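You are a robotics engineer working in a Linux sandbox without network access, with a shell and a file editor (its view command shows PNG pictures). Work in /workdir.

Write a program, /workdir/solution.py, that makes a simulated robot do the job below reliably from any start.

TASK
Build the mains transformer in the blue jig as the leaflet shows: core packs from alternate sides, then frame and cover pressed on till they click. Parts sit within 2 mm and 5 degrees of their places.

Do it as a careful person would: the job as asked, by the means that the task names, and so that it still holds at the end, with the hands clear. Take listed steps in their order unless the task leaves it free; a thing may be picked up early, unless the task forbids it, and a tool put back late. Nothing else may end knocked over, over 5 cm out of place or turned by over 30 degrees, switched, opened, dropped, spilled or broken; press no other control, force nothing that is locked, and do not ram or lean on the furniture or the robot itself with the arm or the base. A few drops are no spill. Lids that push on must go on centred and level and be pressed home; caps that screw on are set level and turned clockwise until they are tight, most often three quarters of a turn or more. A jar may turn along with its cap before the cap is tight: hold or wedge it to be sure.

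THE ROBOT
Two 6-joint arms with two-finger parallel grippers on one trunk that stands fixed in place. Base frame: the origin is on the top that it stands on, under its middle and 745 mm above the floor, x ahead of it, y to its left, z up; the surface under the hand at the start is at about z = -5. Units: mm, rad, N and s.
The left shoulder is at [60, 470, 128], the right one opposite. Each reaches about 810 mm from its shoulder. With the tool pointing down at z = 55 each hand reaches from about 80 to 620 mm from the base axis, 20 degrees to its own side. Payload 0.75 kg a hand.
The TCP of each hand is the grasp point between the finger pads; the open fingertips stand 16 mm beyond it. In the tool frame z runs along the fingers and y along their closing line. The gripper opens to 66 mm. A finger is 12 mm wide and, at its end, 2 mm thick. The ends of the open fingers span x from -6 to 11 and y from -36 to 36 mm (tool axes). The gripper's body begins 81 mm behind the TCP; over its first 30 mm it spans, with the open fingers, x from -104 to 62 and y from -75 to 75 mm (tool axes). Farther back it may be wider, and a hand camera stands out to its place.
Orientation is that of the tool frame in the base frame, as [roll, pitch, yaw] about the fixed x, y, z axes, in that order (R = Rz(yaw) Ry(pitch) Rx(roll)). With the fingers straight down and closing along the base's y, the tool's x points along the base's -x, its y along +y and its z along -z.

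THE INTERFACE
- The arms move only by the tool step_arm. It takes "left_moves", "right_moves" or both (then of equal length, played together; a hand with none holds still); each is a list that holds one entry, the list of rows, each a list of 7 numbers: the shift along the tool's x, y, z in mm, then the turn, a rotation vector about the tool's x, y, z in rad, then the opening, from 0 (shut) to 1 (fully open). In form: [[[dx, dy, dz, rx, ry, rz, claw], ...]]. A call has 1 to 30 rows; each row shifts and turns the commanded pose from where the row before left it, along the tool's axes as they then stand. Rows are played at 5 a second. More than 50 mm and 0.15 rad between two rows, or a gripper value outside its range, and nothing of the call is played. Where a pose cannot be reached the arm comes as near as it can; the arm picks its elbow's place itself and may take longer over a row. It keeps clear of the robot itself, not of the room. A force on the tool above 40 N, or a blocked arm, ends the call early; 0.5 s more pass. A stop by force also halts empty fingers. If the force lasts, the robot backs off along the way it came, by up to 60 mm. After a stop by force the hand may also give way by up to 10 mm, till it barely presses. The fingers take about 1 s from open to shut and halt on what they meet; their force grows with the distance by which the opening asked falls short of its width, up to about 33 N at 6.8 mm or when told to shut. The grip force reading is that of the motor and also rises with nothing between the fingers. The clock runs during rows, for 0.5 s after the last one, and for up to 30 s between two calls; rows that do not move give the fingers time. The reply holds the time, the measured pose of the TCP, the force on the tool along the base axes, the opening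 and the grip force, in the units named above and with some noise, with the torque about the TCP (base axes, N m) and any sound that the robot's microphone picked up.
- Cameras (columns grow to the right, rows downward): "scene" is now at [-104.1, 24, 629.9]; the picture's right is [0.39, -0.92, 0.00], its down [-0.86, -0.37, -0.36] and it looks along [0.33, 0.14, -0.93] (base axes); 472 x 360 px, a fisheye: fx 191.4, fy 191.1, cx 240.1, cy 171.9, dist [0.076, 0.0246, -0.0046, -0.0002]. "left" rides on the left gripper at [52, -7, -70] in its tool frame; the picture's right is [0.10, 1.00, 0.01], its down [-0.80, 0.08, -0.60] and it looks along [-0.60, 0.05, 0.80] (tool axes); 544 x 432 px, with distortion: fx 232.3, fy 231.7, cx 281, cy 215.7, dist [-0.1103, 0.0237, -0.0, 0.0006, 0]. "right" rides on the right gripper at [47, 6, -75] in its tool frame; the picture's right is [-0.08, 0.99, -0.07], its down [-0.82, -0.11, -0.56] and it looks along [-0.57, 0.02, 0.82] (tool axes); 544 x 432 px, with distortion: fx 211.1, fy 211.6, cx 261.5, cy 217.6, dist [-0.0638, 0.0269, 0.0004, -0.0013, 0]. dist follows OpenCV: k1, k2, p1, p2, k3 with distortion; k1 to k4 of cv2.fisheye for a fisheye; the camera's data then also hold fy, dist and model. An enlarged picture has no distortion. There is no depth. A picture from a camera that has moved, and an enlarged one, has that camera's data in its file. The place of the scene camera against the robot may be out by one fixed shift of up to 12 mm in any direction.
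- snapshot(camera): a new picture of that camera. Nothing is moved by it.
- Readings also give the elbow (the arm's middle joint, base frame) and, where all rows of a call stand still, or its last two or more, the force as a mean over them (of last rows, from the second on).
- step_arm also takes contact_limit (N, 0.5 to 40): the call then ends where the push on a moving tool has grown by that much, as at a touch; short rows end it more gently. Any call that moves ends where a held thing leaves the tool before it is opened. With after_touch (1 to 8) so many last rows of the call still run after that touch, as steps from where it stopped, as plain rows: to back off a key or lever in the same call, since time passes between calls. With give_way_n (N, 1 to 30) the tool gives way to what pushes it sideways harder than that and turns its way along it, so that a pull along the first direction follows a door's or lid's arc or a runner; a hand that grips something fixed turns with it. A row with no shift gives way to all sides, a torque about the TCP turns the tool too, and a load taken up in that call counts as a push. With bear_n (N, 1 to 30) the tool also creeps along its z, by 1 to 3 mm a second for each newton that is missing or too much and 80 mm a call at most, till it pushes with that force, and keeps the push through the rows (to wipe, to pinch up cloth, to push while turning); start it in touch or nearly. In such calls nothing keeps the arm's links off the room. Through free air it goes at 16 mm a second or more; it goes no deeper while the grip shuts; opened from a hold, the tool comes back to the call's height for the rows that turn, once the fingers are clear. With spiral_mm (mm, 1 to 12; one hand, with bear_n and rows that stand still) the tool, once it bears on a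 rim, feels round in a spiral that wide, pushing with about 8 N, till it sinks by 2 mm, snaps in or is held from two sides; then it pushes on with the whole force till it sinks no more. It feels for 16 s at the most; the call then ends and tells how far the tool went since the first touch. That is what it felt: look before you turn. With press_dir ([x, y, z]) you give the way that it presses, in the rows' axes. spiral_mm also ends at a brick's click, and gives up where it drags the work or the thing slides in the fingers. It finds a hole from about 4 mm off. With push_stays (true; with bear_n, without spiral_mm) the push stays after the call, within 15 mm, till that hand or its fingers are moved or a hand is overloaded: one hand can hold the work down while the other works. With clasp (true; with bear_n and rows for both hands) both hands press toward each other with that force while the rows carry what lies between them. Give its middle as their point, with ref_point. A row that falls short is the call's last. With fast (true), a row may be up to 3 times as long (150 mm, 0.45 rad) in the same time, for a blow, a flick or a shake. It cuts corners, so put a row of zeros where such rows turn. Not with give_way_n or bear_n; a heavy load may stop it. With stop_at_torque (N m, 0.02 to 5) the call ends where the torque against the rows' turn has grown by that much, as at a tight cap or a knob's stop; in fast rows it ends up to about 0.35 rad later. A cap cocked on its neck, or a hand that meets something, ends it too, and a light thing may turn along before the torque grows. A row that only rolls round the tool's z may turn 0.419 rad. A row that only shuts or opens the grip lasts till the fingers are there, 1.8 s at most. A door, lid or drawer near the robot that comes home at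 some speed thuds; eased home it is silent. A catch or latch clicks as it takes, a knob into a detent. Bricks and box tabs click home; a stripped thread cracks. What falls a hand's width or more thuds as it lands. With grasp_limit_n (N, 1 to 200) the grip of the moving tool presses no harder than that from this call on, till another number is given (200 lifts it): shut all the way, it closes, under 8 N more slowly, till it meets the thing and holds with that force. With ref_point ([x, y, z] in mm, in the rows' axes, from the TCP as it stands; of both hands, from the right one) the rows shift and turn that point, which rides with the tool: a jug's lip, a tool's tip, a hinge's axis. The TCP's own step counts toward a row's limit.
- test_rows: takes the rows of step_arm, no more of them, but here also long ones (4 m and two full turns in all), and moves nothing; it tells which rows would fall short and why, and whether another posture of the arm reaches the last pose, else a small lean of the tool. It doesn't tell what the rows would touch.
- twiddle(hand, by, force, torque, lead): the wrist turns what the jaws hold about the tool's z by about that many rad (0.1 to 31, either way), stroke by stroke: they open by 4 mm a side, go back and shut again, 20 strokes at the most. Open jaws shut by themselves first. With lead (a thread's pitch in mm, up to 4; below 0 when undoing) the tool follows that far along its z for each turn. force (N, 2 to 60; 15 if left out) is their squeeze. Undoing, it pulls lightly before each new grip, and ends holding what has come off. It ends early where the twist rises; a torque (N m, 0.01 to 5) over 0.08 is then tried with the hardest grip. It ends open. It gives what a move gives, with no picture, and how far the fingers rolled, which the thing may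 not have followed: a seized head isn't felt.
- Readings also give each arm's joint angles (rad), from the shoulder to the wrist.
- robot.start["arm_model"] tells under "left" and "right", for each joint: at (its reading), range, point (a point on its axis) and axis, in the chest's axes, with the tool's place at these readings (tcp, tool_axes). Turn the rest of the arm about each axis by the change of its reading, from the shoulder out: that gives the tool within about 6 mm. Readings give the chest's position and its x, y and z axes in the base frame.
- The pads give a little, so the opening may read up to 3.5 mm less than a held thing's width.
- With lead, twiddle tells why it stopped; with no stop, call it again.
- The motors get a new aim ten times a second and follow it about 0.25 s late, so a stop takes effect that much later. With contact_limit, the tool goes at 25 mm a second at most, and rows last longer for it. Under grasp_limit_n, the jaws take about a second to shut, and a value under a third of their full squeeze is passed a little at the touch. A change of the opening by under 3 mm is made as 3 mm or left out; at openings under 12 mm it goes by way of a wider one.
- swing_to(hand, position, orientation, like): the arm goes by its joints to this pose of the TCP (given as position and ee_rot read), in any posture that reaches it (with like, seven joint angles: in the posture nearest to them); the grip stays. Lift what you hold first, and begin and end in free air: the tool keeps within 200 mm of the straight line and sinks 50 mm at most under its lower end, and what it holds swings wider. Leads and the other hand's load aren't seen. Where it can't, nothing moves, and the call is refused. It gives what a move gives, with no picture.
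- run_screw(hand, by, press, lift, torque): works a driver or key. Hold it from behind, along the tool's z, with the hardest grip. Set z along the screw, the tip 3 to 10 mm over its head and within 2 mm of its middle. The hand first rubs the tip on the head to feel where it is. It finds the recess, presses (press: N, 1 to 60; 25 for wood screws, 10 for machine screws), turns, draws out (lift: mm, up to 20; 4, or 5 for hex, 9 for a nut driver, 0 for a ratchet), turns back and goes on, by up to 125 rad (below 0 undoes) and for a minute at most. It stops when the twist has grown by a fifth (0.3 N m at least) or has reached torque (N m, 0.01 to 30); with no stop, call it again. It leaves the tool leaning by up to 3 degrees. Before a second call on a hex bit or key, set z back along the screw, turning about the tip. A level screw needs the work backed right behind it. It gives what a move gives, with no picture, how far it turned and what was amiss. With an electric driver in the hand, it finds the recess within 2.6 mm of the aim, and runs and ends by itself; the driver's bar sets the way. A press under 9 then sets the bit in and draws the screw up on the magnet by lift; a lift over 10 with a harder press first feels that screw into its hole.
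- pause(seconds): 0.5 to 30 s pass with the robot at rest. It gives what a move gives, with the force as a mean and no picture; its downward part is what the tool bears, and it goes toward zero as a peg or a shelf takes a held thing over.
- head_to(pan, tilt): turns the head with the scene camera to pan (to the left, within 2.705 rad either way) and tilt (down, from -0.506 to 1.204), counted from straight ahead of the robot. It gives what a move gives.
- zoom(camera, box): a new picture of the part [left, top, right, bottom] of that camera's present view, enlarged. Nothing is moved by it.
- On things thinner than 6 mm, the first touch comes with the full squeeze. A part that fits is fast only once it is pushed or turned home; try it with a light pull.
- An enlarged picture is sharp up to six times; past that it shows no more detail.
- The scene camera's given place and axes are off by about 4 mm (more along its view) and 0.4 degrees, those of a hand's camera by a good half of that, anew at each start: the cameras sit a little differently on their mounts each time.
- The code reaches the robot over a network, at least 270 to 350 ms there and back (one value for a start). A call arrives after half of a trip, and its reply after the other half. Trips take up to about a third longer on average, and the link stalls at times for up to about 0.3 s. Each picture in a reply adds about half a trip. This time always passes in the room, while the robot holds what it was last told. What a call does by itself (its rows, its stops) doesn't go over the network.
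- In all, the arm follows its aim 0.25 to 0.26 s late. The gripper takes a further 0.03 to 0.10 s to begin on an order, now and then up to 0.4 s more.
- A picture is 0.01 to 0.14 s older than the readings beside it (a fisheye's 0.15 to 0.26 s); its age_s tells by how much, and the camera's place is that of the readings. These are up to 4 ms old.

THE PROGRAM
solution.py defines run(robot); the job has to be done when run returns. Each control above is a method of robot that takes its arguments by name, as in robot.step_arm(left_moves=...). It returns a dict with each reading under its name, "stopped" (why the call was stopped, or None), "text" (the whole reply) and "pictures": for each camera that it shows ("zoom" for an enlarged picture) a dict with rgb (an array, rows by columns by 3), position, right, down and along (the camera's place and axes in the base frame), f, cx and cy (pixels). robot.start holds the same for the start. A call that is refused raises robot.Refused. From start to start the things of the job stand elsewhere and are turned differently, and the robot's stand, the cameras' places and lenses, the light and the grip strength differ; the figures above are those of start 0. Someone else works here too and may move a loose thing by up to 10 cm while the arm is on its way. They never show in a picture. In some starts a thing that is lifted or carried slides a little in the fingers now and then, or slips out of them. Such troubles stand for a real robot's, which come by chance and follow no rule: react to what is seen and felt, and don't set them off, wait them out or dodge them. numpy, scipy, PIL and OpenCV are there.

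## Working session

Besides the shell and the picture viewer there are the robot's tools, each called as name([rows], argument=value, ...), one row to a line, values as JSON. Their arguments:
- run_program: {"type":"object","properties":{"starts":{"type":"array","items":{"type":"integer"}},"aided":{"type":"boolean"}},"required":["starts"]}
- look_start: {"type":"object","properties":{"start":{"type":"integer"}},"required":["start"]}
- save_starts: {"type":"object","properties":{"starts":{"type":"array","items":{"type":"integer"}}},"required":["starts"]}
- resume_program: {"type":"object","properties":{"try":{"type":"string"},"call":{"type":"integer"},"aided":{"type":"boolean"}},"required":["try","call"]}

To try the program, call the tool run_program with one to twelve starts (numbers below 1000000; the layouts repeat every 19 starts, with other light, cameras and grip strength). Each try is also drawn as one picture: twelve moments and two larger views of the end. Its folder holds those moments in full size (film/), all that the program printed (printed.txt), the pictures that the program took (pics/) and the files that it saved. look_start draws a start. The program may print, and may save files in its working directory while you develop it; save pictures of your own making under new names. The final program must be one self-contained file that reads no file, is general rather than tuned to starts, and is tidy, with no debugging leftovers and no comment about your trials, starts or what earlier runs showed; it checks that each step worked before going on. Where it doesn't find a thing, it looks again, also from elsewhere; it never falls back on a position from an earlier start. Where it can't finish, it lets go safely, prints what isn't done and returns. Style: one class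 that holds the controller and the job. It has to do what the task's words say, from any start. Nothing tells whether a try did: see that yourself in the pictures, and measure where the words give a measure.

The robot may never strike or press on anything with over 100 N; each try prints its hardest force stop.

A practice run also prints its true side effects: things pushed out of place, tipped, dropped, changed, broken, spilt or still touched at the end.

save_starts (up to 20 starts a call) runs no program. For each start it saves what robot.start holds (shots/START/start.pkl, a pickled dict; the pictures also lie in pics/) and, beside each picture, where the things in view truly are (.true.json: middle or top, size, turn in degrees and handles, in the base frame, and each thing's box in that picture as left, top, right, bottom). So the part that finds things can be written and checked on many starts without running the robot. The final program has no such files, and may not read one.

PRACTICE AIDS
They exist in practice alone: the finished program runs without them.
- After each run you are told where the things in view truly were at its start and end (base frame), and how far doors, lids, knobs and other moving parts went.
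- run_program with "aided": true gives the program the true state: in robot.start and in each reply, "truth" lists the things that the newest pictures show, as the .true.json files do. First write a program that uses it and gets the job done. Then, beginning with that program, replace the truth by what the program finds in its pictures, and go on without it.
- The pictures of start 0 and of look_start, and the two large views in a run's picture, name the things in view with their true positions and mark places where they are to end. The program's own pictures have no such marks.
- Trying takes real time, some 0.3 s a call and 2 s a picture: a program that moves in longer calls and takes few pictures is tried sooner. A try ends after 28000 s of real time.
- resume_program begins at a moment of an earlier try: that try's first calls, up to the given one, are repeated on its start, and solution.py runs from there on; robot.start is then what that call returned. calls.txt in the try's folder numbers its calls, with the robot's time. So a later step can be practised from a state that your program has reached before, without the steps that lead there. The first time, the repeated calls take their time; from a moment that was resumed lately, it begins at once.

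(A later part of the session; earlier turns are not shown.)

```bash
cd /workdir && cat src/a_geom.py src/e_search.py src/d_arm.py
```

```text
"""Builds an EI mains transformer in its jig with two soft-jointed arms.

The scene camera finds the things.  The hand cameras then measure, by fitting
solid models to edges, where a part lies, how it sits in the fingers and where
the jig is; every fine move closes the loop on these measurements.
Lengths are in mm, angles in rad, and poses are 4 x 4 matrices.
"""
import contextlib
import functools
import itertools
from collections import Counter, namedtuple
from types import SimpleNamespace

import cv2
import numpy as np
from scipy.spatial import ConvexHull
from scipy.spatial.transform import Rotation

HANDS = ("left", "right")
DEG = np.pi / 180

Shape = namedtuple("Shape", "name solids low high points tangents bulges patches halo")
Body = namedtuple("Body", "shape pose scale", defaults=[1.0])
View = namedtuple("View", "picture pose f size tone maps")
Fit = namedtuple("Fit", "body support information")
Plan = namedtuple("Plan", "cost arm index part grip berth", defaults=[None])


# ---------------------------------------------------------------- geometry

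def frame(rot=None, at=None):
    pose = np.eye(4)
    if rot is not None:
        pose[:3, :3] = rot
    if at is not None:
        pose[:3, 3] = at
    return pose


def shift(x=0.0, y=0.0, z=0.0):
    return frame(at=(x, y, z))


def turn(x=0.0, y=0.0, z=0.0):
    """The pose that turns by a rotation vector."""
    return frame(cv2.Rodrigues(np.array([x, y, z], float))[0])


def inv(pose):
    return frame(pose[:3, :3].T, -pose[:3, :3].T @ pose[:3, 3])


def rotvec(pose):
    return Rotation.from_matrix(pose[:3, :3]).as_rotvec()


def apply(pose, points):
    return np.asarray(points, float) @ pose[:3, :3].T + pose[:3, 3]


def gap(a, b):
    """Shift and rotation vector that lead from pose a to b, in the outer axes."""
    return np.r_[b[:3, 3] - a[:3, 3], rotvec(b[:3, :3] @ a[:3, :3].T)]


def nudged(pose, step):
    """The pose after a shift and a turn about its own origin, in the outer axes."""
    return frame(turn(*step[3:6])[:3, :3] @ pose[:3, :3], pose[:3, 3] + step[:3])


def yaw_of(pose):
    return np.arctan2(pose[1, 0] - pose[0, 1], pose[0, 0] + pose[1, 1])


def tilt_of(pose, axis=(0, 0, 1)):
    """How far an axis of the pose leans from the vertical."""
    return np.arccos(np.clip(pose[2, :3] @ axis, -1, 1))


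def lean_of(tool):
    return tilt_of(tool, (0, 0, -1))


def flat(x, y, z, yaw):
    return shift(x, y, z) @ turn(z=yaw)


def norm(vector):
    return float(np.linalg.norm(vector))


def norms(vectors):
    return np.linalg.norm(vectors, axis=-1)


def between(a, b, share):
    return nudged(a, gap(a, b) * share)


def cheapest(plans):
    """The plans that can be carried out, the best first."""
    return sorted((plan for plan in plans if plan.cost < np.inf), key=lambda plan: plan.cost)
# ------------------------------------------------------------------ search

UPRIGHT, LYING, LEANING = range(3)
FACES = [frame(), turn(x=np.pi / 2), turn(y=np.pi / 2), turn(x=np.pi),
         turn(x=-np.pi / 2), turn(y=-np.pi / 2)]


def table_plan(picture, xs, ys, height):
    """The points of a level grid, and the logarithm of the picture's colour at each."""
    grid = block(xs, ys, [height])
    uv = project(picture, apply(inv(camera_pose(picture)), grid)).reshape(len(xs), -1, 2)
    rgb = cv2.remap(picture["rgb"], uv.astype(np.float32), None, cv2.INTER_LINEAR)
    return grid, np.log(rgb + 12.0)


def blue_slabs(picture, white, height, count=4):
    """Poses of the blue patches that come nearest to the jig in size."""
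    line = np.arange(-700, 700, 5.0)
    grid, tone = table_plan(picture, line, line, height)
    red, green, blue = np.moveaxis(tone - white, 2, 0)
    blue = np.clip(np.minimum(blue - red, 2.5 * (blue - green)) * 6 - 0.9, 0, 1).astype(np.float32)
    blue[hides(POLE, picture["position"], grid).reshape(blue.shape)] = 0
    around, yaws = block(*[np.arange(-26, 27) * 5] * 2, [0]), np.arange(0, 180, 4) * DEG
    scores = []
    for yaw in yaws:
        out = (np.abs(apply(turn(z=-yaw), around)[:, :2]) - JIG.high[:2]).max(1).reshape(53, 53)
        inner, outer = out < 0, (out > 0) & (out < 25)
        scores.append(cv2.filter2D(blue, -1, inner / inner.sum() - outer / outer.sum()).ravel())
    best, which, slabs = np.max(scores, 0), np.argmax(scores, 0), []
    for _ in range(count):
        k = best.argmax()
        slabs.append(flat(*grid[k], yaws[which[k]]))
        best[norms(grid - grid[k]) < 100] = -1
    return slabs


def match_leaflet(picture, table, towards):
    """How well the leaflet's print matches where it does best, facing a point, and its body."""
    spots = block(np.linspace(-208, 208, 27), np.linspace(6, 308, 21), [0])
    ink = np.zeros(len(spots))
    for x0, x1, y0, y1, dark in ((20, 175, 10, 80, 1), (78, 118, 22, 68, 0.4),
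                                 (-178, -50, 15, 52, 1), (-210, -120, 217, 248, 1),
                                 (-212, 105, 286, 308, 0.4), (-105, 205, 200, 223, 0.4),
                                 (-208, 100, 103, 128, 0.4), (-135, -100, 52, 85, 0.6)):
        ink[((spots > (x0, y0, -1)) & (spots < (x1, y1, 1))).all(1)] = dark
    spots, back = apply(BOARD, spots), inv(camera_pose(picture)) @ shift(z=table)
    grey = -np.sqrt(picture["rgb"][..., :2].mean(2, dtype=np.float32))

    def match(places, yaw, scale, blurred, pick):
        local = (apply(back @ turn(z=yaw), spots[pick] * scale)
                 + (places @ back[:3, :2].T)[:, None])
        seen = cv2.remap(blurred, project(picture, local).astype(np.float32), None,
                         cv2.INTER_LINEAR)
        seen, want = seen - seen.mean(1, keepdims=True), ink[pick] - ink[pick].mean()
        scores = seen @ want / (norm(want) * np.sqrt((seen ** 2 + 0.5).sum(1)))
        return scores.max(), *places[scores.argmax()], yaw, scale

    places = block(np.arange(-500, 700, 20), np.arange(-700, 700, 20), [0])[:, :2]
    facing = np.asarray(towards[:2]) - places
    coarse, fine = (cv2.GaussianBlur(grey, (0, 0), blur) for blur in (2.5, 1.2))
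    found = []
    for yaw in np.arange(0, 360, 6) * DEG:
        faces = facing @ (np.sin(yaw), -np.cos(yaw)) > 0.3 * norms(facing)
        found.append(match(places[faces], yaw, 1.0, coarse, slice(None, None, 4)))
    found = sorted(found)[-6:]
    for step in (6, 4, 2):
        near = block(*[np.arange(-3, 4) * step] * 2, [0])[:, :2]
        found = [max(match(near + (x, y), yaw + k * step * DEG / 3, scale + m * step / 150,
                           fine, slice(None)) for k in range(-2, 3) for m in (-1, 0, 1))
                 for _, x, y, yaw, scale in found]
    score, x, y, yaw, scale = max(found)
    return score, Body(LEAFLET, flat(x, y, table, yaw), scale)


def hues(rgb, white):
    """For each hue that the parts have, which of the colours are of it."""
    tone = np.log(rgb + 12) - white
    warm, red, light = tone[:, 0] - tone[:, 2], tone[:, 0] - tone[:, 1], tone.mean(1)
    neutral = (np.abs(warm) < 0.3) & (np.abs(red) < 0.2)
    return {"wood": warm > 0.3,
            "yellow": (warm > 0.3) & (red < 0.4 * warm),
            "orange": (warm > 0.5) & (red > 0.3 * warm),
            "pale": (np.abs(warm - 0.2) < 0.4) & (np.abs(red) < 0.25) & (light > -0.7),
            "grey": neutral & (light > -1.7),
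            "shaded": neutral & (light > -1.9),
            "dark": neutral & (light < -0.3)}


def hue_share(view, body, others, white):
    """The share of the body's plainly visible patches that have their hue."""
    sway = both(0.1 * depth(view, middle(body)))
    eyes = [(body, eye) for eye in apply(view.pose, block(sway, sway, [0]))]
    for hue, points in body.shape.patches.items():
        points = apply(body.pose, points * body.scale)
        for other, eye in eyes + [(other, view.pose[:3, 3]) for other in others]:
            points = points[~hides(other, eye, points, -0.3)]
        rgb = colours(view, points)
        if len(rgb) > 2:
            light = np.log(rgb + 12).mean(1)
            even = (np.abs(light - np.median(light)) < 0.2) | (hue not in ("grey", "shaded"))
            return np.mean(hues(rgb, white)[hue] & even)
    return 0.0


def ends_swapped(view, body, others):
    """Whether a coil or a cover shows its other end than it should; None if no end shows.

    The foot of a coil is wrapped in yellow tape, and that of a cover is hollow.
    """
    if body.shape is not COIL and body.shape is not COVER:
        return None
    eye, height = view.pose[:3, 3], body.shape.high[2]
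    sight = apply(inv(body.pose), eye) / body.scale
    on_top = sight[2] > height / 2
    x, y = (3, 8) if body.shape is COIL else (12, 14)
    points = apply(body.pose, body.scale * block(
        np.linspace(-x, x, 13), np.linspace(-y, y, 15), [height * on_top]))
    for other in others:
        points = points[~hides(other, eye, points, 1)]
    points = points[inside(view, pixels(view, points), 0)]
    if abs(sight[2] - height / 2) - height / 2 < 0.3 * norm(sight) or len(points) < 90:
        return None
    red, _, blue = np.log(colours(view, points) + 12).T
    if body.shape is COIL:
        return (np.median(red - blue) > 0.6) == on_top
    terms = np.c_[apply(inv(body.pose), points)[:, :2], np.ones(len(points))]
    return (np.std(red - terms @ np.linalg.lstsq(terms, red, rcond=None)[0]) > 0.06) == on_top


def on_rest(view, pack, white):
    """Whether the wood of a rest shows right beside a pack."""
    xs, ys, _ = np.linspace(pack.shape.low - 6, pack.shape.high + 6, 16).T
    return hues(colours(view, apply(pack.pose, block(xs, ys, [0]))), white)["wood"].sum() > 5


def slot_contrast(view, pack):
    """How much lighter it is between the legs than on them, where an I pack should hide both."""
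    def light(ys):
        points = apply(pack.pose, block([5], ys, np.linspace(1, 4, 7)) * pack.scale)
        rgb = colours(view, points)
        return np.median(np.log(rgb[:, 0] + 12)) if len(rgb) else np.nan

    between_legs = np.linspace(11, 16, 6)
    return light(np.r_[between_legs, -between_legs]) - light(np.r_[-24:-20, -6:7, 21:25])


def likeness(view, body, others):
    """How much the picture shows this body's edges, of every direction."""
    points, tangents = outline(view, body, others, apart=2.5)
    if len(points) < 25:
        return 0.0
    offsets, strengths = crossings(view, *across(view, points, tangents), 6)
    width = np.hypot(0.9, 0.3 * density(view, body))
    hits = (strengths * np.exp(-0.5 * (offsets / width) ** 2)).max(1)
    along = np.abs(tangents @ body.pose[:3, :3]) > 0.9
    level = [hits[along[:, k]].mean() for k in range(3)
             if abs(body.pose[2, k]) < 0.7 and along[:, k].sum() > 3]
    return (hits.mean() + min(level, default=0)) / 2


def grounded(view, body, height):
    """The body, slid along the line of sight until its lowest point is at this height."""
    sight = middle(body) - view.pose[:3, 3]
    return moved(body, frame(at=sight * (height - corners(body)[:, 2].min()) / sight[2]))


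def search(view, guesses, reach, others, white, rocking=False):
    """Looks for a body in one of these poses, shifted by up to reach; gives (likeness, body).

    A rocking body may lean otherwise than guessed, and lie higher or lower.
    """
    height = corners(guesses[0])[:, 2].min()
    rocks = block(*[(-0.12, 0, 0.12) if rocking else [0]] * 2, np.arange(-2, 3) * 2.5 * DEG)
    doubt = spread(10, 8 if rocking else 2, 0.1 if rocking else 0.005, 0.1,
                   0.03 if is_rest(guesses[0].shape) else 1e-5)
    rivals = 7 if rocking or guesses[0].shape is I_PACK else 3
    for rough in sweep(view, guesses, (), reach, rivals, 1.7, 8, 0.18):
        nearby = [grounded(view, rocked(rough, rock), height + more)
                  for rock in rocks for more in ((-3, 5, 13) if rocking else [0])]
        for guess in sweep(view, nearby, others, 5, 1, 0.8):
            seen = fit(view, guess, others, doubt, reach=max(1.5, 2 / density(view, guess))).body
            shown = len(outline(view, seen, others)[0]) / (
                len(outline(view, seen, clip=False)[0]) + 1)
            colour = 0.3 + 0.7 * hue_share(view, seen, others, white)
            yield (likeness(view, seen, others) * colour * min(1, 0.3 + shown),
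                   seen if rocking else grounded(view, levelled(seen), height))


def table_colour(rgb):
    """The logarithm of the table's colour in a picture that shows much of it."""
    rgb = rgb[::4, ::4].reshape(-1, 3).astype(float)
    order = np.argsort(rgb.min(1))
    return np.log(np.median(rgb[order[len(order) * 6 // 10:len(order) * 9 // 10]], 0) + 12)


def attitudes(shape, disorder):
    """The ways in which a shape may be turned.

    By rising disorder: upright, level on any face that looks different, leaning on something.
    """
    faces = FACES[:4 if disorder > UPRIGHT and not (is_pack(shape) or is_rest(shape)) else 1]
    tilts = [frame()]
    if disorder == LEANING and shape is I_PACK:
        tilts += [turn(x=angle) for angle in (0.25, 0.5, 0.75, 1.0)]
    elif disorder == LEANING:
        tilts += [turn(angle * np.cos(way), angle * np.sin(way))
                  for angle in (0.3, 0.55, 0.8)[:3 if shape is E_PACK else 2]
                  for way in np.arange(0, 360, 45) * DEG]
    poses = [tilt @ face for tilt in tilts for face in faces]
    return [turn(z=yaw * DEG) @ pose for pose in poses for yaw in np.arange(
        0, 180 if shape is not E_PACK and abs(pose[2, 2]) > 0.99 else 360, 7.5)]
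# --------------------------------------------------------------- kinematics

UPPER_ARM, FOREARM, HAND = np.array([59.55, 0, 300.0]), 300.0, 199.8
JOINT_LOW = np.array([-3.0, -1.78, 0.42, -3.0, 0.05, -3.0])
JOINT_HIGH = np.array([3.0, 1.2, 3.06, 3.0, 2.16, 3.0])
PARKED = np.array([0, -0.3, 1.6, 0, 1.84, 0])
STIFFNESS = np.array([60, 140, 170, 50, 80, 15]) * 1e3
SCATTER = np.array([1.7, 2.7, 3.5, 1.5, 2.5, 2.5]) * 1e-3
BREAKAWAY = np.array([1.5, 1, 1, 2.3, 2.5, 4]) * 1e-3
DOWN = turn(y=np.pi)

# Spheres (link, x, y, z, radius) that cover the arm; link 6 is the tool.
SPHERES = np.array(
    [(1, 0, 0, z, 48) for z in (100, 160, 220, 280)]
    + [(2, 0, 0, z, 45) for z in (0, 60, 120, 180, 240, 300)]
    + [(6, -88, 0, -118, 29), (6, -55, 0, -125, 20), (6, 52, 0, -78, 17), (6, 30, 0, -92, 17)]
    + [(6, -5, 0, z, 38) for z in (-120, -160)]
    + [(6, 0, y, -95, 22) for y in (-53, -28, 0, 28, 53)]
    + [(6, x, y, -65, 14) for x in both(11) for y in both(46)])


def links(shoulder, q):
    """Poses of the six links, each at its joint, and of the tool."""
    steps = (flat(*shoulder, q[0]), turn(y=q[1]), frame(at=UPPER_ARM) @ turn(y=q[2]),
             turn(z=q[3]), shift(z=FOREARM) @ turn(y=q[4]), turn(z=q[5]), shift(z=HAND))
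    return np.array(list(itertools.accumulate(steps, np.matmul)))


def forward(shoulder, q):
    return links(shoulder, q)[-1]


def jacobian(shoulder, q, point=None):
    """How a point that rides with the tool shifts and turns with each joint."""
    poses = links(shoulder, q)
    axes = poses[range(6), :3, (2, 1, 1, 2, 1, 2)]
    point = poses[6, :3, 3] if point is None else point
    return np.c_[np.cross(axes, point - poses[:6, :3, 3]), axes].T


def inverse(shoulder, tool):
    """Joint angles with the elbow up; the arm is stretched where it is too short."""
    x, y, z = tool[:3, 3] - HAND * tool[:3, 2] - shoulder
    upper, far = norm(UPPER_ARM), norm((x, y, z))
    cosine = np.clip((far ** 2 - upper ** 2 - FOREARM ** 2) / (2 * upper * FOREARM), -1, 1)
    bend, kink = np.arccos(cosine), np.arctan2(UPPER_ARM[0], UPPER_ARM[2])
    lift = np.arctan2(FOREARM * np.sin(bend), upper + FOREARM * cosine)
    q = [np.arctan2(y, x), np.arctan2(np.hypot(x, y), z) - lift - kink, bend + kink]
    w = (turn(z=q[0]) @ turn(y=q[1] + q[2]))[:3, :3].T @ tool[:3, :3]
    return np.array(q + [np.arctan2(w[1, 2], w[0, 2]), np.arccos(np.clip(w[2, 2], -1, 1)),
                         np.arctan2(w[2, 1], -w[2, 0])])


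def droop(q):
    """How far the arm's own weight pulls the joints off their command."""
    fore = FOREARM * np.sin(q[1] + q[2])
    whole = fore + UPPER_ARM @ (np.cos(q[1]), 0, np.sin(q[1]))
    return np.array([0, 0.048 * whole - 3, 0.024 * fore + 3, 0, 0, 0]) * 1e-3


def drag(q):
    """How far friction holds the moving joints behind their command."""
    return np.array([5.5, 3.9, 3.5, 2.7, 2, 5]) * 1e-3 + 0.45 * droop(q)


def tips_at(spot, pitch):
    """The tool pose that has the fingers' ends on a spot, closing along its y."""
    return spot @ shift(z=3.5 * abs(np.sin(pitch))) @ DOWN @ turn(y=pitch) @ frame(at=-TIP)


def leeway(path, opening):
    """How far the fingers keep from the zone about the arm's foot that the robot guards."""
    backs = finger_backs(opening)
    return clearance(GUARDED, [apply(forward((0, 0, 0), q), backs) for q in path]).min()


def within_range(q, margin=0.0):
    return bool(((q > JOINT_LOW + margin) & (q < JOINT_HIGH - margin)).all())
```

```bash
cd /workdir && sed -n 1,321p src/b_shapes.py
```

```text
# ------------------------------------------------------------------ shapes

def make_shape(name, solids, lines=None, spacing=1.5, halo=0.4, **patches):
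    """A shape: convex solids that block the view, and sample points along its edges.

    A line is given by its two ends; a rounded edge by the ends of its axis and
    the vector from there to its crest.  Patches are points that have a hue, the
    most telling hue first.
    """
    samples = []
    for line in lines or [solids[0][:2]]:
        a, b, bulge = np.array([*line, (0, 0, 0)][:3], float)
        count = max(1, int(round(norm(b - a) / spacing)) - 1)
        samples += [(a + (b - a) * (k + 1) / (count + 1), (b - a) / norm(b - a), bulge)
                    for k in range(count)]
    planes = [np.unique(ConvexHull(s).equations.round(6), axis=0) for s in solids]
    every = np.concatenate(solids)
    return Shape(name, planes, every.min(0), every.max(0), *np.swapaxes(samples, 0, 1),
                 patches, halo)


def block(xs, ys, zs):
    return np.array(list(itertools.product(xs, ys, zs)), float)


def both(half):
    return (-half, half)


def loop(points):
    return list(zip(points, points[1:] + points[:1]))


def ring(x, y, z):
    """The outline of a level rectangle with these half sides."""
    return loop([(-x, -y, z), (x, -y, z), (x, y, z), (-x, y, z)])


def posts(x, y, low, high):
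    return [((a, b, low), (a, b, high)) for a in both(x) for b in both(y)]


def cage(x, y, low, high):
    return ring(x, y, low) + ring(x, y, high) + posts(x, y, low, high)


def pillow(x, y, low, high, radius):
    """The solid and the edges of a box with rounded edges."""
    centre = np.array([0, 0, (low + high) / 2])
    lines = [(a, b, radius * np.sign((np.add(a, b) / 2 - centre).round(6)) / np.sqrt(2))
             for a, b in cage(x - radius, y - radius, low + radius, high - radius)]
    cut = 0.3 * radius
    return block(both(x - cut), both(y - cut), (low + cut, high - cut)), lines


def disc(x, y, z, radius):
    return np.array([apply(flat(x, y, z, k * 30 * DEG), (radius, 0, 0)) for k in range(12)])


def jig_shape():
    """Origin: the middle of the pocket, level with the deck; x runs along the deck."""
    x, y, pocket_x, pocket_y = 75, 22.9, 13.75, 18.05
    plate, lines = pillow(94.9, 44.85, -DECK, 8 - DECK, 2)
    solids = [plate, block(both(x), both(y), (-DECK, -POCKET))]
    solids += [block((s * pocket_x, s * x), both(y), (-POCKET - 1, 0)) for s in both(1)]
    solids += [block(both(x), (s * pocket_y, s * y), (-POCKET - 1, 0)) for s in both(1)]
    lines += cage(x, y, 8 - DECK, 0) + cage(pocket_x, pocket_y, -POCKET, 0)
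    for bolt in block(both(85), both(35), [10 - DECK]):
        lines += loop([bolt + apply(turn(z=k * 60 * DEG), (0, 4.2, 0)) for k in range(6)])
    return make_shape("jig", solids, lines, 2.0)


def coil_shape():
    """Origin: the middle of its foot; the tunnel runs along x."""
    x, y, top, flange, winding = 13.1, 17.35, 49.85, 1.5, 16.7
    wide, floor, roof = 9.6, 8.05, 41.8
    terminals, lines = pillow(11.6, 13, 48.8, 53.1, 0.8)
    solids = [terminals]
    for xs in ((-x, flange - x), (x - flange, x)):
        solids += [block(xs, (s * wide, s * y), (0, top)) for s in both(1)]
        solids += [block(xs, both(y), zs) for zs in ((0, floor), (roof, top))]
    solids += [block(both(x), (s * wide, s * (winding - 0.2)), (floor, roof)) for s in both(1)]
    solids += [block(both(x), both(13), zs) for zs in ((2, floor), (roof, top - 2))]
    for end in both(x):
        lines += loop([(end, -y, 0), (end, y, 0), (end, y, top), (end, -y, top)])
        lines += loop([(end, -wide, floor), (end, wide, floor),
                       (end, wide, roof), (end, -wide, roof)])
    lines += posts(x - flange, y, 0, top) + posts(8.15, winding, 7, 42)
    lines += [(tip, tip * (1 - flange / x, 1, 1)) for tip in block(both(x), both(y), (0, top))] * 2
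    lines += [((-10, 11 * s, 6), (10, 11 * s, 6), (0, 4 * s, -4)) for s in both(1)]
    tape = np.r_[block((-5, 0, 5), both(winding), (15, 25, 35, 42)),
                 block((-5, 0, 5), both(15), [48]), block((-5, 0, 5), both(6), [2])]
    return make_shape("coil", solids, lines, yellow=tape,
                      pale=block(both(x), both(13.5), (5, 15, 25, 35, 45)))


def e_shape():
    """Origin: the middle of its underside; the legs point along x."""
    solids = [block((-18, -9), both(27), (0, LAYER))]
    solids += [block(both(18), ys, (0, LAYER)) for ys in ((-27, -18), (-9, 9), (18, 27))]
    plan = [(-18, -27), (18, -27), (18, -18), (-9, -18), (-9, -9), (18, -9)]
    plan += [(a, -b) for a, b in plan[::-1]]
    lines = [line for z in (0, LAYER) for line in loop([(a, b, z) for a, b in plan])]
    lines += [((a, b, 0), (a, b, LAYER)) for a, b in plan]
    face = np.r_[block((-13.5, -4, 5, 14), (-22.5, -4, 4, 22.5), (0, LAYER)),
                 block([-13.5], both(13.5), (0, LAYER))]
    sides = np.r_[block((-12, -4, 4, 12), both(27), [4]), block(both(18), (-22.5, 0, 22.5), [4])]
    return make_shape("E pack", solids, lines, grey=face, dark=sides)


def i_shape():
    """Origin: the middle of its underside; it runs along y."""
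    ys = np.linspace(-23, 23, 9)
    return make_shape("I pack", [block(both(4.5), both(27), (0, LAYER))], cage(4.5, 27, 0, LAYER),
                      grey=block(both(1.5), ys, (0, LAYER)), dark=block(both(4.5), ys, [4]))


def frame_shape():
    """Origin: the middle of its foot; the two legs stand on either side along x."""
    x, y, top, wall, window_x, window_y, toe, knee = 25, 27, 35.3, 1.5, 14, 18.3, 26.3, 4
    solids, lines = [], ring(x, y, top) + ring(window_x, window_y, top)
    for s in both(1):
        leg = (s * (x - wall), s * x)
        solids += [block(leg, both(y), (knee, top)),
                   np.r_[block(leg, both(y), [knee]), block([s * toe], both(y), [0])],
                   block((s * window_x, s * x), both(y), (top - wall, top)),
                   block(both(x), (s * window_y, s * y), (top - wall, top))]
        lines += [((s * toe, -y, 0), (s * toe, y, 0)),
                  ((wall - x, s * y, top - wall), (x - wall, s * y, top - wall))]
    lines += posts(x, y, knee, top) + posts(x - wall, y, knee, top - wall)
    face = np.r_[block(both(19.5), (-22, -8, 8, 22), (top - wall, top)),
                 block(both(6), both(22.5), (top - wall, top))]
    return make_shape("frame", solids, lines, grey=face,
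                      shaded=block(both(x), (-20, 0, 20), (8, 18, 28)))


def cover_shape():
    """Origin: the middle of its rim."""
    solid, lines = pillow(14.65, 16.65, 0, 15.1, 1.25)
    faces = np.r_[block((-11, 0, 11), (-13, 0, 13), (0, 15.1)),
                  block(both(14.65), both(8), [7.5]), block(both(8), both(16.65), [7.5])]
    return make_shape("cover", [solid], lines, 1.0, orange=faces)


def rest_shape(name, y):
    """Two wooden bars, joined by a flat one, on which packs lie."""
    solids, lines = [], []
    for x, size in ((-43.6, (7.2, y, 0, REST)), (43.6, (7.2, y, 0, REST)), (0, (38, 8, 0, 5))):
        solids.append(block(both(size[0]), both(size[1]), size[2:]) + (x, 0, 0))
        lines += list(np.add(cage(*size), (x, 0, 0)))
    return make_shape(name, solids, lines, 3.0, halo=0.0, wood=np.r_[
        block(both(43.6), np.linspace(5 - y, y - 5, 7), [REST]), block((-20, 0, 20), [0], [5])])


def finger_section(opening, side, up):
    """The corners of a finger, some way up from its end: two inner ones, two outer ones."""
    inner, outer = opening / 2 - 0.06 + 0.096 * up, opening / 2 + 1.4 + 0.405 * up
    front, back, z = 8.6 + 0.213 * up, -1.48 - 0.351 * up, TIP[2] - up
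    return [(back, side * inner, z), (front, side * inner, z),
            (front, side * outer, z), (back, side * outer, z)]


def finger_backs(opening, ups=(0, 7, 15, 28, 42, 56)):
    """Points on the outer faces of both fingers, in the tool frame."""
    ends = np.array([finger_section(opening, side, up)[2:] for side in both(1) for up in ups])
    return np.r_[ends[:, 0], ends[:, 1], ends.mean(1)]


@functools.cache
def swept(width, opening):
    """Points that the fingers pass as they come along the tool's z and close on a width."""
    tips = np.concatenate([finger_section(opening, side, 0)[:2] for side in both(1)])
    return np.concatenate([finger_backs(width), finger_backs(opening, range(0, 60, 3)),
                           *(tips - (0, 0, up) for up in range(0, 60, 3))])


@functools.cache
def nipped(width):
    """Points just inside the fingers' pads when they hold a width."""
    ends = np.array([finger_section(width - 4, side, up)[:2]
                     for side in both(1) for up in range(2, 12)])
    return np.r_[ends[:, 0], ends[:, 1], ends.mean(1)]


def fingers_shape(opening):
    """Both fingers in the tool frame."""
    solids, lines = [], []
    for side in both(1):
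        end, root, base = (finger_section(opening, side, up) for up in (0, 30, 70))
        solids.append(np.array(end + base))
        lines += [end[0:2], end[1:3], (end[0], root[0]), (end[2], root[2])]
    return make_shape("fingers", solids, lines, 1.0, halo=0.8)


DECK, POCKET, LAYER, REST = 29.7, 8.3, 8.0, 13.5
TIP = np.array([3.55, 0, 15.7])
JIG, COIL, E_PACK, I_PACK = jig_shape(), coil_shape(), e_shape(), i_shape()
FRAME, COVER = frame_shape(), cover_shape()
RESTS = [rest_shape("long rest", 72.5), rest_shape("short rest", 47.5)]
BOARD = turn(x=60 * DEG)
LEAFLET = make_shape("leaflet", [np.r_[apply(BOARD, block(both(222), (-3, 320), [0])),
                                       block(both(222), [200], [0])]])
POLE = Body(make_shape("pole", [np.r_[disc(0, 0, -10, 55), disc(0, 0, 38, 52), disc(0, 0, 52, 40)],
                                np.r_[disc(0, 0, 40, 35), disc(0, 0, 100, 29)],
                                np.r_[disc(0, 0, 100, 22), disc(-160, 0, 600, 28)]]), frame())
STAND = make_shape("arm stand", [block((-215, 125), both(115), (-140, -118)),
                                 np.r_[disc(0, 0, -128, 75), disc(0, 0, 60, 75)]])
GUARDED = Body(make_shape("guarded zone", [block((-200, 0), both(72), (-140, -30))] + [
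    np.concatenate([disc(*centre, 77) for centre in block([x], both(y), (-98, -37))])
    for x, y in ((-18, 38), (37, 26))]), frame())


def is_pack(shape):
    return shape.name.endswith("pack")


def is_rest(shape):
    return shape.name.endswith("rest")


def placed(body, pose):
    return body._replace(pose=pose)


def moved(body, by):
    return body._replace(pose=by @ body.pose)


def corners(body):
    return apply(body.pose, block(*zip(body.shape.low, body.shape.high)) * body.scale)


def middle(body):
    return apply(body.pose, (body.shape.low + body.shape.high) / 2 * body.scale)


def rocked(body, angles):
    """The body, turned about its middle by a rotation vector."""
    return moved(body, frame(at=middle(body)) @ turn(*angles) @ frame(at=-middle(body)))


def up_of(body):
    """The axis of the body, with its sign, that points most nearly upward."""
    row = body.pose[2, :3]
    return np.sign(row) * (np.abs(row) == np.abs(row).max())


def levelled(body):
    """The body, turned about its middle until it lies level on its nearest face."""
    axis = np.cross(body.pose[:3, :3] @ up_of(body), (0, 0, 1))
    return rocked(body, axis / np.sinc(np.arcsin(norm(axis)) / np.pi))


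def upended(body):
    """The body, turned upside down where it is."""
    height = 49.85 if body.shape is COIL else body.shape.low[2] + body.shape.high[2]
    return placed(body, body.pose @ shift(z=height * body.scale) @ turn(x=np.pi))


def leans(body):
    return tilt_of(body.pose, up_of(body)) > 0.07


def set_on(body, spot):
    """The body, shifted until it lies on a spot."""
    return moved(body, frame(at=spot - np.r_[middle(body)[:2], corners(body)[:, 2].min()]))


def clearance(body, points):
    """How far each point lies outside the body, at least."""
    local = apply(inv(body.pose), points)
    return np.min([(local @ planes[:, :3].T + planes[:, 3] * body.scale).max(-1)
                   for planes in body.shape.solids], 0)


def overlap(a, b, margin=0.0):
    """Whether the outlines of two bodies on the table come within a margin of each other."""
    boxes = []
    for body in (a, b):
        centre, size, angle = cv2.minAreaRect(corners(body)[:, :2].astype(np.float32))
        boxes.append((centre, tuple(np.maximum(np.add(size, margin), 1)), angle))
    return cv2.rotatedRectangleIntersection(*boxes)[0] != cv2.INTERSECT_NONE


def collides(a, b):
    """Whether two bodies cannot both be where they are."""
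    points = np.r_[apply(a.pose, a.shape.points * a.scale), [middle(a)]]
    return (clearance(b, points).min() < -2.5
            or (a.shape is b.shape and norm(middle(a) - middle(b)) < 7))


def twins(a, b):
    """Whether two bodies are two rough sightings of the same thing."""
    return (a.shape is b.shape and norm((middle(a) - middle(b))[:2]) < 22
            and abs(a.pose[:3, 1] @ b.pose[:3, 1]) > 0.99)


def hides(body, eye, points, grow=-0.05):
    """Which points the body, grown by a margin, hides from the eye."""
    back = inv(body.pose)
    eye = apply(back, eye) / body.scale
    rays = apply(back, points) / body.scale - eye
    hidden = np.zeros(len(rays), bool)
    for planes in body.shape.solids:
        rate = planes[:, :3] @ rays.T
        rate[np.abs(rate) < 1e-9] = 1e-9
        when = (grow - planes[:, 3] - planes[:, :3] @ eye)[:, None] / rate
        hidden |= np.where(rate < 0, when, 0).max(0) < np.where(rate > 0, when, 1).min(0)
    return hidden


def edges(body, eye):
    """Points and tangents of the body's edges as seen from the eye, and which of them exist."""
    points = apply(body.pose, body.shape.points * body.scale)
    tangents = body.shape.tangents @ body.pose[:3, :3].T
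    bulges = body.shape.bulges @ body.pose[:3, :3].T * body.scale
    aside = np.cross(points - eye, tangents)
    aside /= norms(aside)[:, None] + 1e-9
    radius, lean = norms(bulges), (aside * bulges).sum(1)
    return (points + aside * (np.sign(lean) * radius)[:, None], tangents,
            np.abs(lean) >= 0.707 * radius)
```

```bash
cd /workdir && cat lg.py sumr.py; cat dev/x9.py; cat dev/x7.py; python lg.py 046 136 330 420 | cut -c1-200 | head -120
```

```text
"""lg.py run start [from to] [regex]"""
import sys,re,glob
f=glob.glob(f'/workdir/runs/{int(sys.argv[1]):03d}_start{sys.argv[2]}/log.txt')[0]
a,b=(int(sys.argv[3]),int(sys.argv[4])) if len(sys.argv)>4 else (0,99999)
pat=sys.argv[5] if len(sys.argv)>5 else sys.argv[3] if len(sys.argv)==4 else '.'
for l in open(f):
    m=re.match(r'\[(\d+)\]',l)
    if m and a<=int(m[1])<=b and re.search(pat,l): print(re.sub(r'(\.\d)\d+(?=[^\[]*\])',r'\1',re.sub(' +',' ',l.strip()))[:330])
"""sumr.py run : one-line summary per start"""
import sys,glob,re
for d in sorted(glob.glob(f'/workdir/runs/{int(sys.argv[1]):03d}_start*'),key=lambda d:int(d.split('start')[1])):
    L=open(d+'/log.txt').read(); ev=re.findall(r'\[(\d+)\] (DROP \w+|MISHAP (?!dropped on).*)',L)
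    short=lambda s:re.sub(r'stopped in row \d+ \(\w+ hand\): |MISHAP |the |; commanded.*|; the comm.*| \(the read.*','',s)
    print(d.split('start')[1],'calls',re.findall(r'^\[(\d+)\]',L,re.M)[-1],'DONE' if 'CHECKPOINT done' in L else 'FAILED','; '.join(f'{a} {short(b)}' for a,b in ev)[:700])
def run(robot):
    """puts one I pack astray, to try the examination and the rebuilding"""
    seed = int(abs(robot.start['pictures']['scene']['rgb'][:40].sum())) if robot.start['time'] < 1 else 0
    robot = DBG.wrap(robot, globals())
    rng = np.random.default_rng(seed)
    skip = {int(rng.choice([2, 4, 6]))} if seed else set()
    DBG.say('SKIP', skip)
    class Skipper(TransformerBuilder):
        def put(self, step):
            if self.checked not in skip:
                return super().put(step)
            for _ in range(30 * (rng.random() < 0.7)):
                yaw = rng.uniform(-1.57, 1.57)
                x = 31 + 27 * abs(np.sin(yaw)) + 4.5 * np.cos(yaw) + rng.uniform(0, 6)
                place = frame(step.pose[:3, :3]) @ flat(-x, rng.uniform(-6, 6), 0, yaw)
                if self.strain(self.aim(place), self.aim(shift(z=40) @ place)) < 5:
                    self.travel(self.aim(shift(z=40) @ place)); self.watch()
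                    self.set_down(Body(I_PACK, self.jig.pose @ place, self.scale)); DBG.say('STRAY deck', x, yaw)
                    break
            else:
                self.lay_aside(step); DBG.say('STRAY table')
            DBG.say('STRAY at', middle(self.loose.pop()))
            self.built.append(Body(I_PACK, self.site(step), self.scale))
        def check(self, step):
            if self.checked in skip:
                return skip.clear()
            return super().check(step)
    Skipper(robot).build()
def run(robot):
    """drop test: lets some parts fall in the carry, to try the recovery"""
    seed = int(abs(robot.start['pictures']['scene']['rgb'][:40].sum())) if robot.start['time'] < 1 else 0
    robot = DBG.wrap(robot, globals())
    rng = np.random.default_rng(seed)
    todo = {0, 9, 10, int(rng.choice([1, 3, 5, 7])), int(rng.choice([2, 4, 6, 8]))} if seed else set()
    class Dropper(TransformerBuilder):
        def travel(self, goal):
            if not (self.held and self.checked in todo):
                return super().travel(goal)
            todo.remove(self.checked)
            goal = self.joints_for(goal)
            rows, _ = self.rows([q + self.arm.bias - droop(q) for q in self.along(self.route(goal) or [self.joints()] * 2, 20) + [goal] * 4])
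            cut = int(rng.integers(0, len(rows) - 3)) if rng.random() < 0.75 else len(rows) - 4
            for r in rows[cut:]: r[6] = min(1, (self.opening() + 4) / 66)
            DBG.say('DROP', self.held.shape.name, cut, len(rows))
            self.send(rows[:cut + 4] + [[0.0] * 7] * 2)
            self.reset_command(); self.arm.adrift = True
            raise RuntimeError('dropped on purpose')
    Dropper(robot).build()
[330] V93 match I pack 0.996 [-0.0 -0.0 -0.6 0.3 -0.2 0.1]
[332] V94 match jig 0.956 [ 0.0 -0.1 -0.1 0.0 -0.0 -0.0]
[332] seen [ 0.8 0.0 0.1 -0.3 -0.3 0.0]
[337] V95 match jig 0.886 [ 0.1 0.0 0.0 -0.1 0.0 -0.0]
[338] V96 match coil 0.896 [ 0.1 0.5 -0.5 0.4 -0.4 0.1 ]
[338] RESULT 0 coil [-0.2 -0.1 -0.1 -0.2 -0.1 0.0]
[339] V97 match E pack 0.988 [ 0.0 0.5 -0.6 0.0 -0.0 -0.1]
[339] RESULT 3 E pack [-0.8 0.4 -0.4 0.2 0.2 -0.0]
[340] V98 match I pack 0.987 [ 0.3 0.0 -0.5 -0.0 -0. 0.1]
[340] RESULT 4 I pack [ 0.9 -0.2 -0.3 -0.3 -0.2 0.1]
[344] V99 match jig 0.875 [ 0.1 0.2 0.0 -0.2 0.3 -0.0]
[345] settle 0 [ 0.5 -0.3 0.7 -0.1 0.2 -0.1] None
[348] settle 2 [ 0.1 0.0 -0.1 0.1 0.2 0.0] None
[349] pinched 46.112 [-0.0 -0.4 -0.1]
[354] V100 match jig 0.872 [ 0.1 0.3 -0.1 -0.1 0.2 -0.0]
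[355] V101 match coil 0.905 [ 0.2 -0.2 -0.4 -0.0 0.1 -0.0]
[355] RESULT 0 coil [-0.3 -0.5 -0.5 -0.1 0.0 0.0]
[356] V102 match E pack 0.911 [ 0.3 -0.5 -0.4 0.0 -0.6 -0.0]
[356] RESULT 3 E pack [-0.5 0.5 -0.9 0.7 0.6 -0.1]
[357] V103 match I pack 0.946 [ 0.3 -0.3 0.1 0.0 0.0 0.1]
[357] RESULT 4 I pack [ 0.8 -0.5 -0.2 -0.3 -0.2 0.2]
[357] TRUE ma 185,24,45 y60 t0 | e- 182,20,29 y60 t0 | e- 188,28,37 y-120 t0 | st 176,8,37 y60 t0
[363] V104 match jig 0.836 [-1. -0.0 0.1 -0.1 0.0 -0.0]
[364] V105 core [2] [52] 1.475
[364] CHECKPOINT E pack robot time 712.600 real 632.032
[364] plan 5.136 left [172.4 9.3 32.5] [ 1. -0. -0.] 50 [ 75. 105. -7.3]
[368] V106 match I pack 0.930 [ 0.0 0.0 0.0 0.0 -0.0 0.1]
[368] V107 match I pack 0.926 [ 0.0 0.0 0. 0.0 -0.0 0.0]
[368] V108 match I pack 0.706 [ 0.0 -0. -0.2 0. 0.0 0.6]
[372] V109 match I pack -0.001 [-0.1 0.0 0.4 0.0 -0.0 -0.0]
[376] V110 scan 0.333
[378] V111 scan 0.445
[383] V112 scan 0.951
[383] found I pack 0.951 [216.9 78.5 26.2] 120.053 [ 0. -0. 1.]
[383] CHECKPOINT I pack robot time 762.900 real 718.332
[383] plan 7.031 left [216.9 78.5 22.0] [-0. -0.9 -0.3 ] 57 [ 75. 105. -7.3]
[387] V113 match I pack 0.991 [-0.4 -0.6 2.9 -0.0 0.0 0.1]
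[387] V114 match I pack 0.992 [-0.0 0.0 0.1 -0.0 0.0 -0. ]
[387] V115 match I pack 0.540 [-0.8 0.1 -0.9 -0.0 0.0 0.0]
[391] V116 match I pack 0.989 [ 0.2 -0.0 -0.0 -0.1 -0.0 -0.0]
[395] V117 scan 0.348
[397] V118 scan 0.460
[402] V119 scan 0.913
[402] found I pack 0.913 [215.7 78.9 30.7] 117.348 [-0.0 0.0 1. ]
[402] CHECKPOINT I pack robot time 833.200 real 805.237
[402] plan 2.759 left [215.5 78.6 26.5] [ 0.9 -0. -0.2 ] 45 [321.5 42.8 -6.5]
[406] V120 match I pack 0.939 [ 1.1 -1.2 -2.3 2.2 0.5 0.9]
[406] V121 match I pack 0.941 [ 0.1 -0.1 -0.2 0. -0.8 0.6 ]
[406] V122 match I pack 0.756 [-0.3 0.8 1.7 -5.6 -1.5 -0.3]
[410] V123 match I pack 0.945 [-0.0 0.0 0.0 1.6 -2.2 1.7]
[411] settle 1 [-0.7 0.1 -0.4 0.1 0.1 -0.3] None
[416] settle 4 [ 0.8 -0.3 0.6 -0.2 -0.4 0.1] None
[417] closed 55.200 56.200 32.800 [ 0.8 -0.1 0.5]
[420] V124 match I pack 0.972 [ 0.5 -1.0 -0.8 0.3 -0.1 -0.4]
[420] berth 2.529 [321.5 42.8 -2.3] [0. 0. 1.]
```

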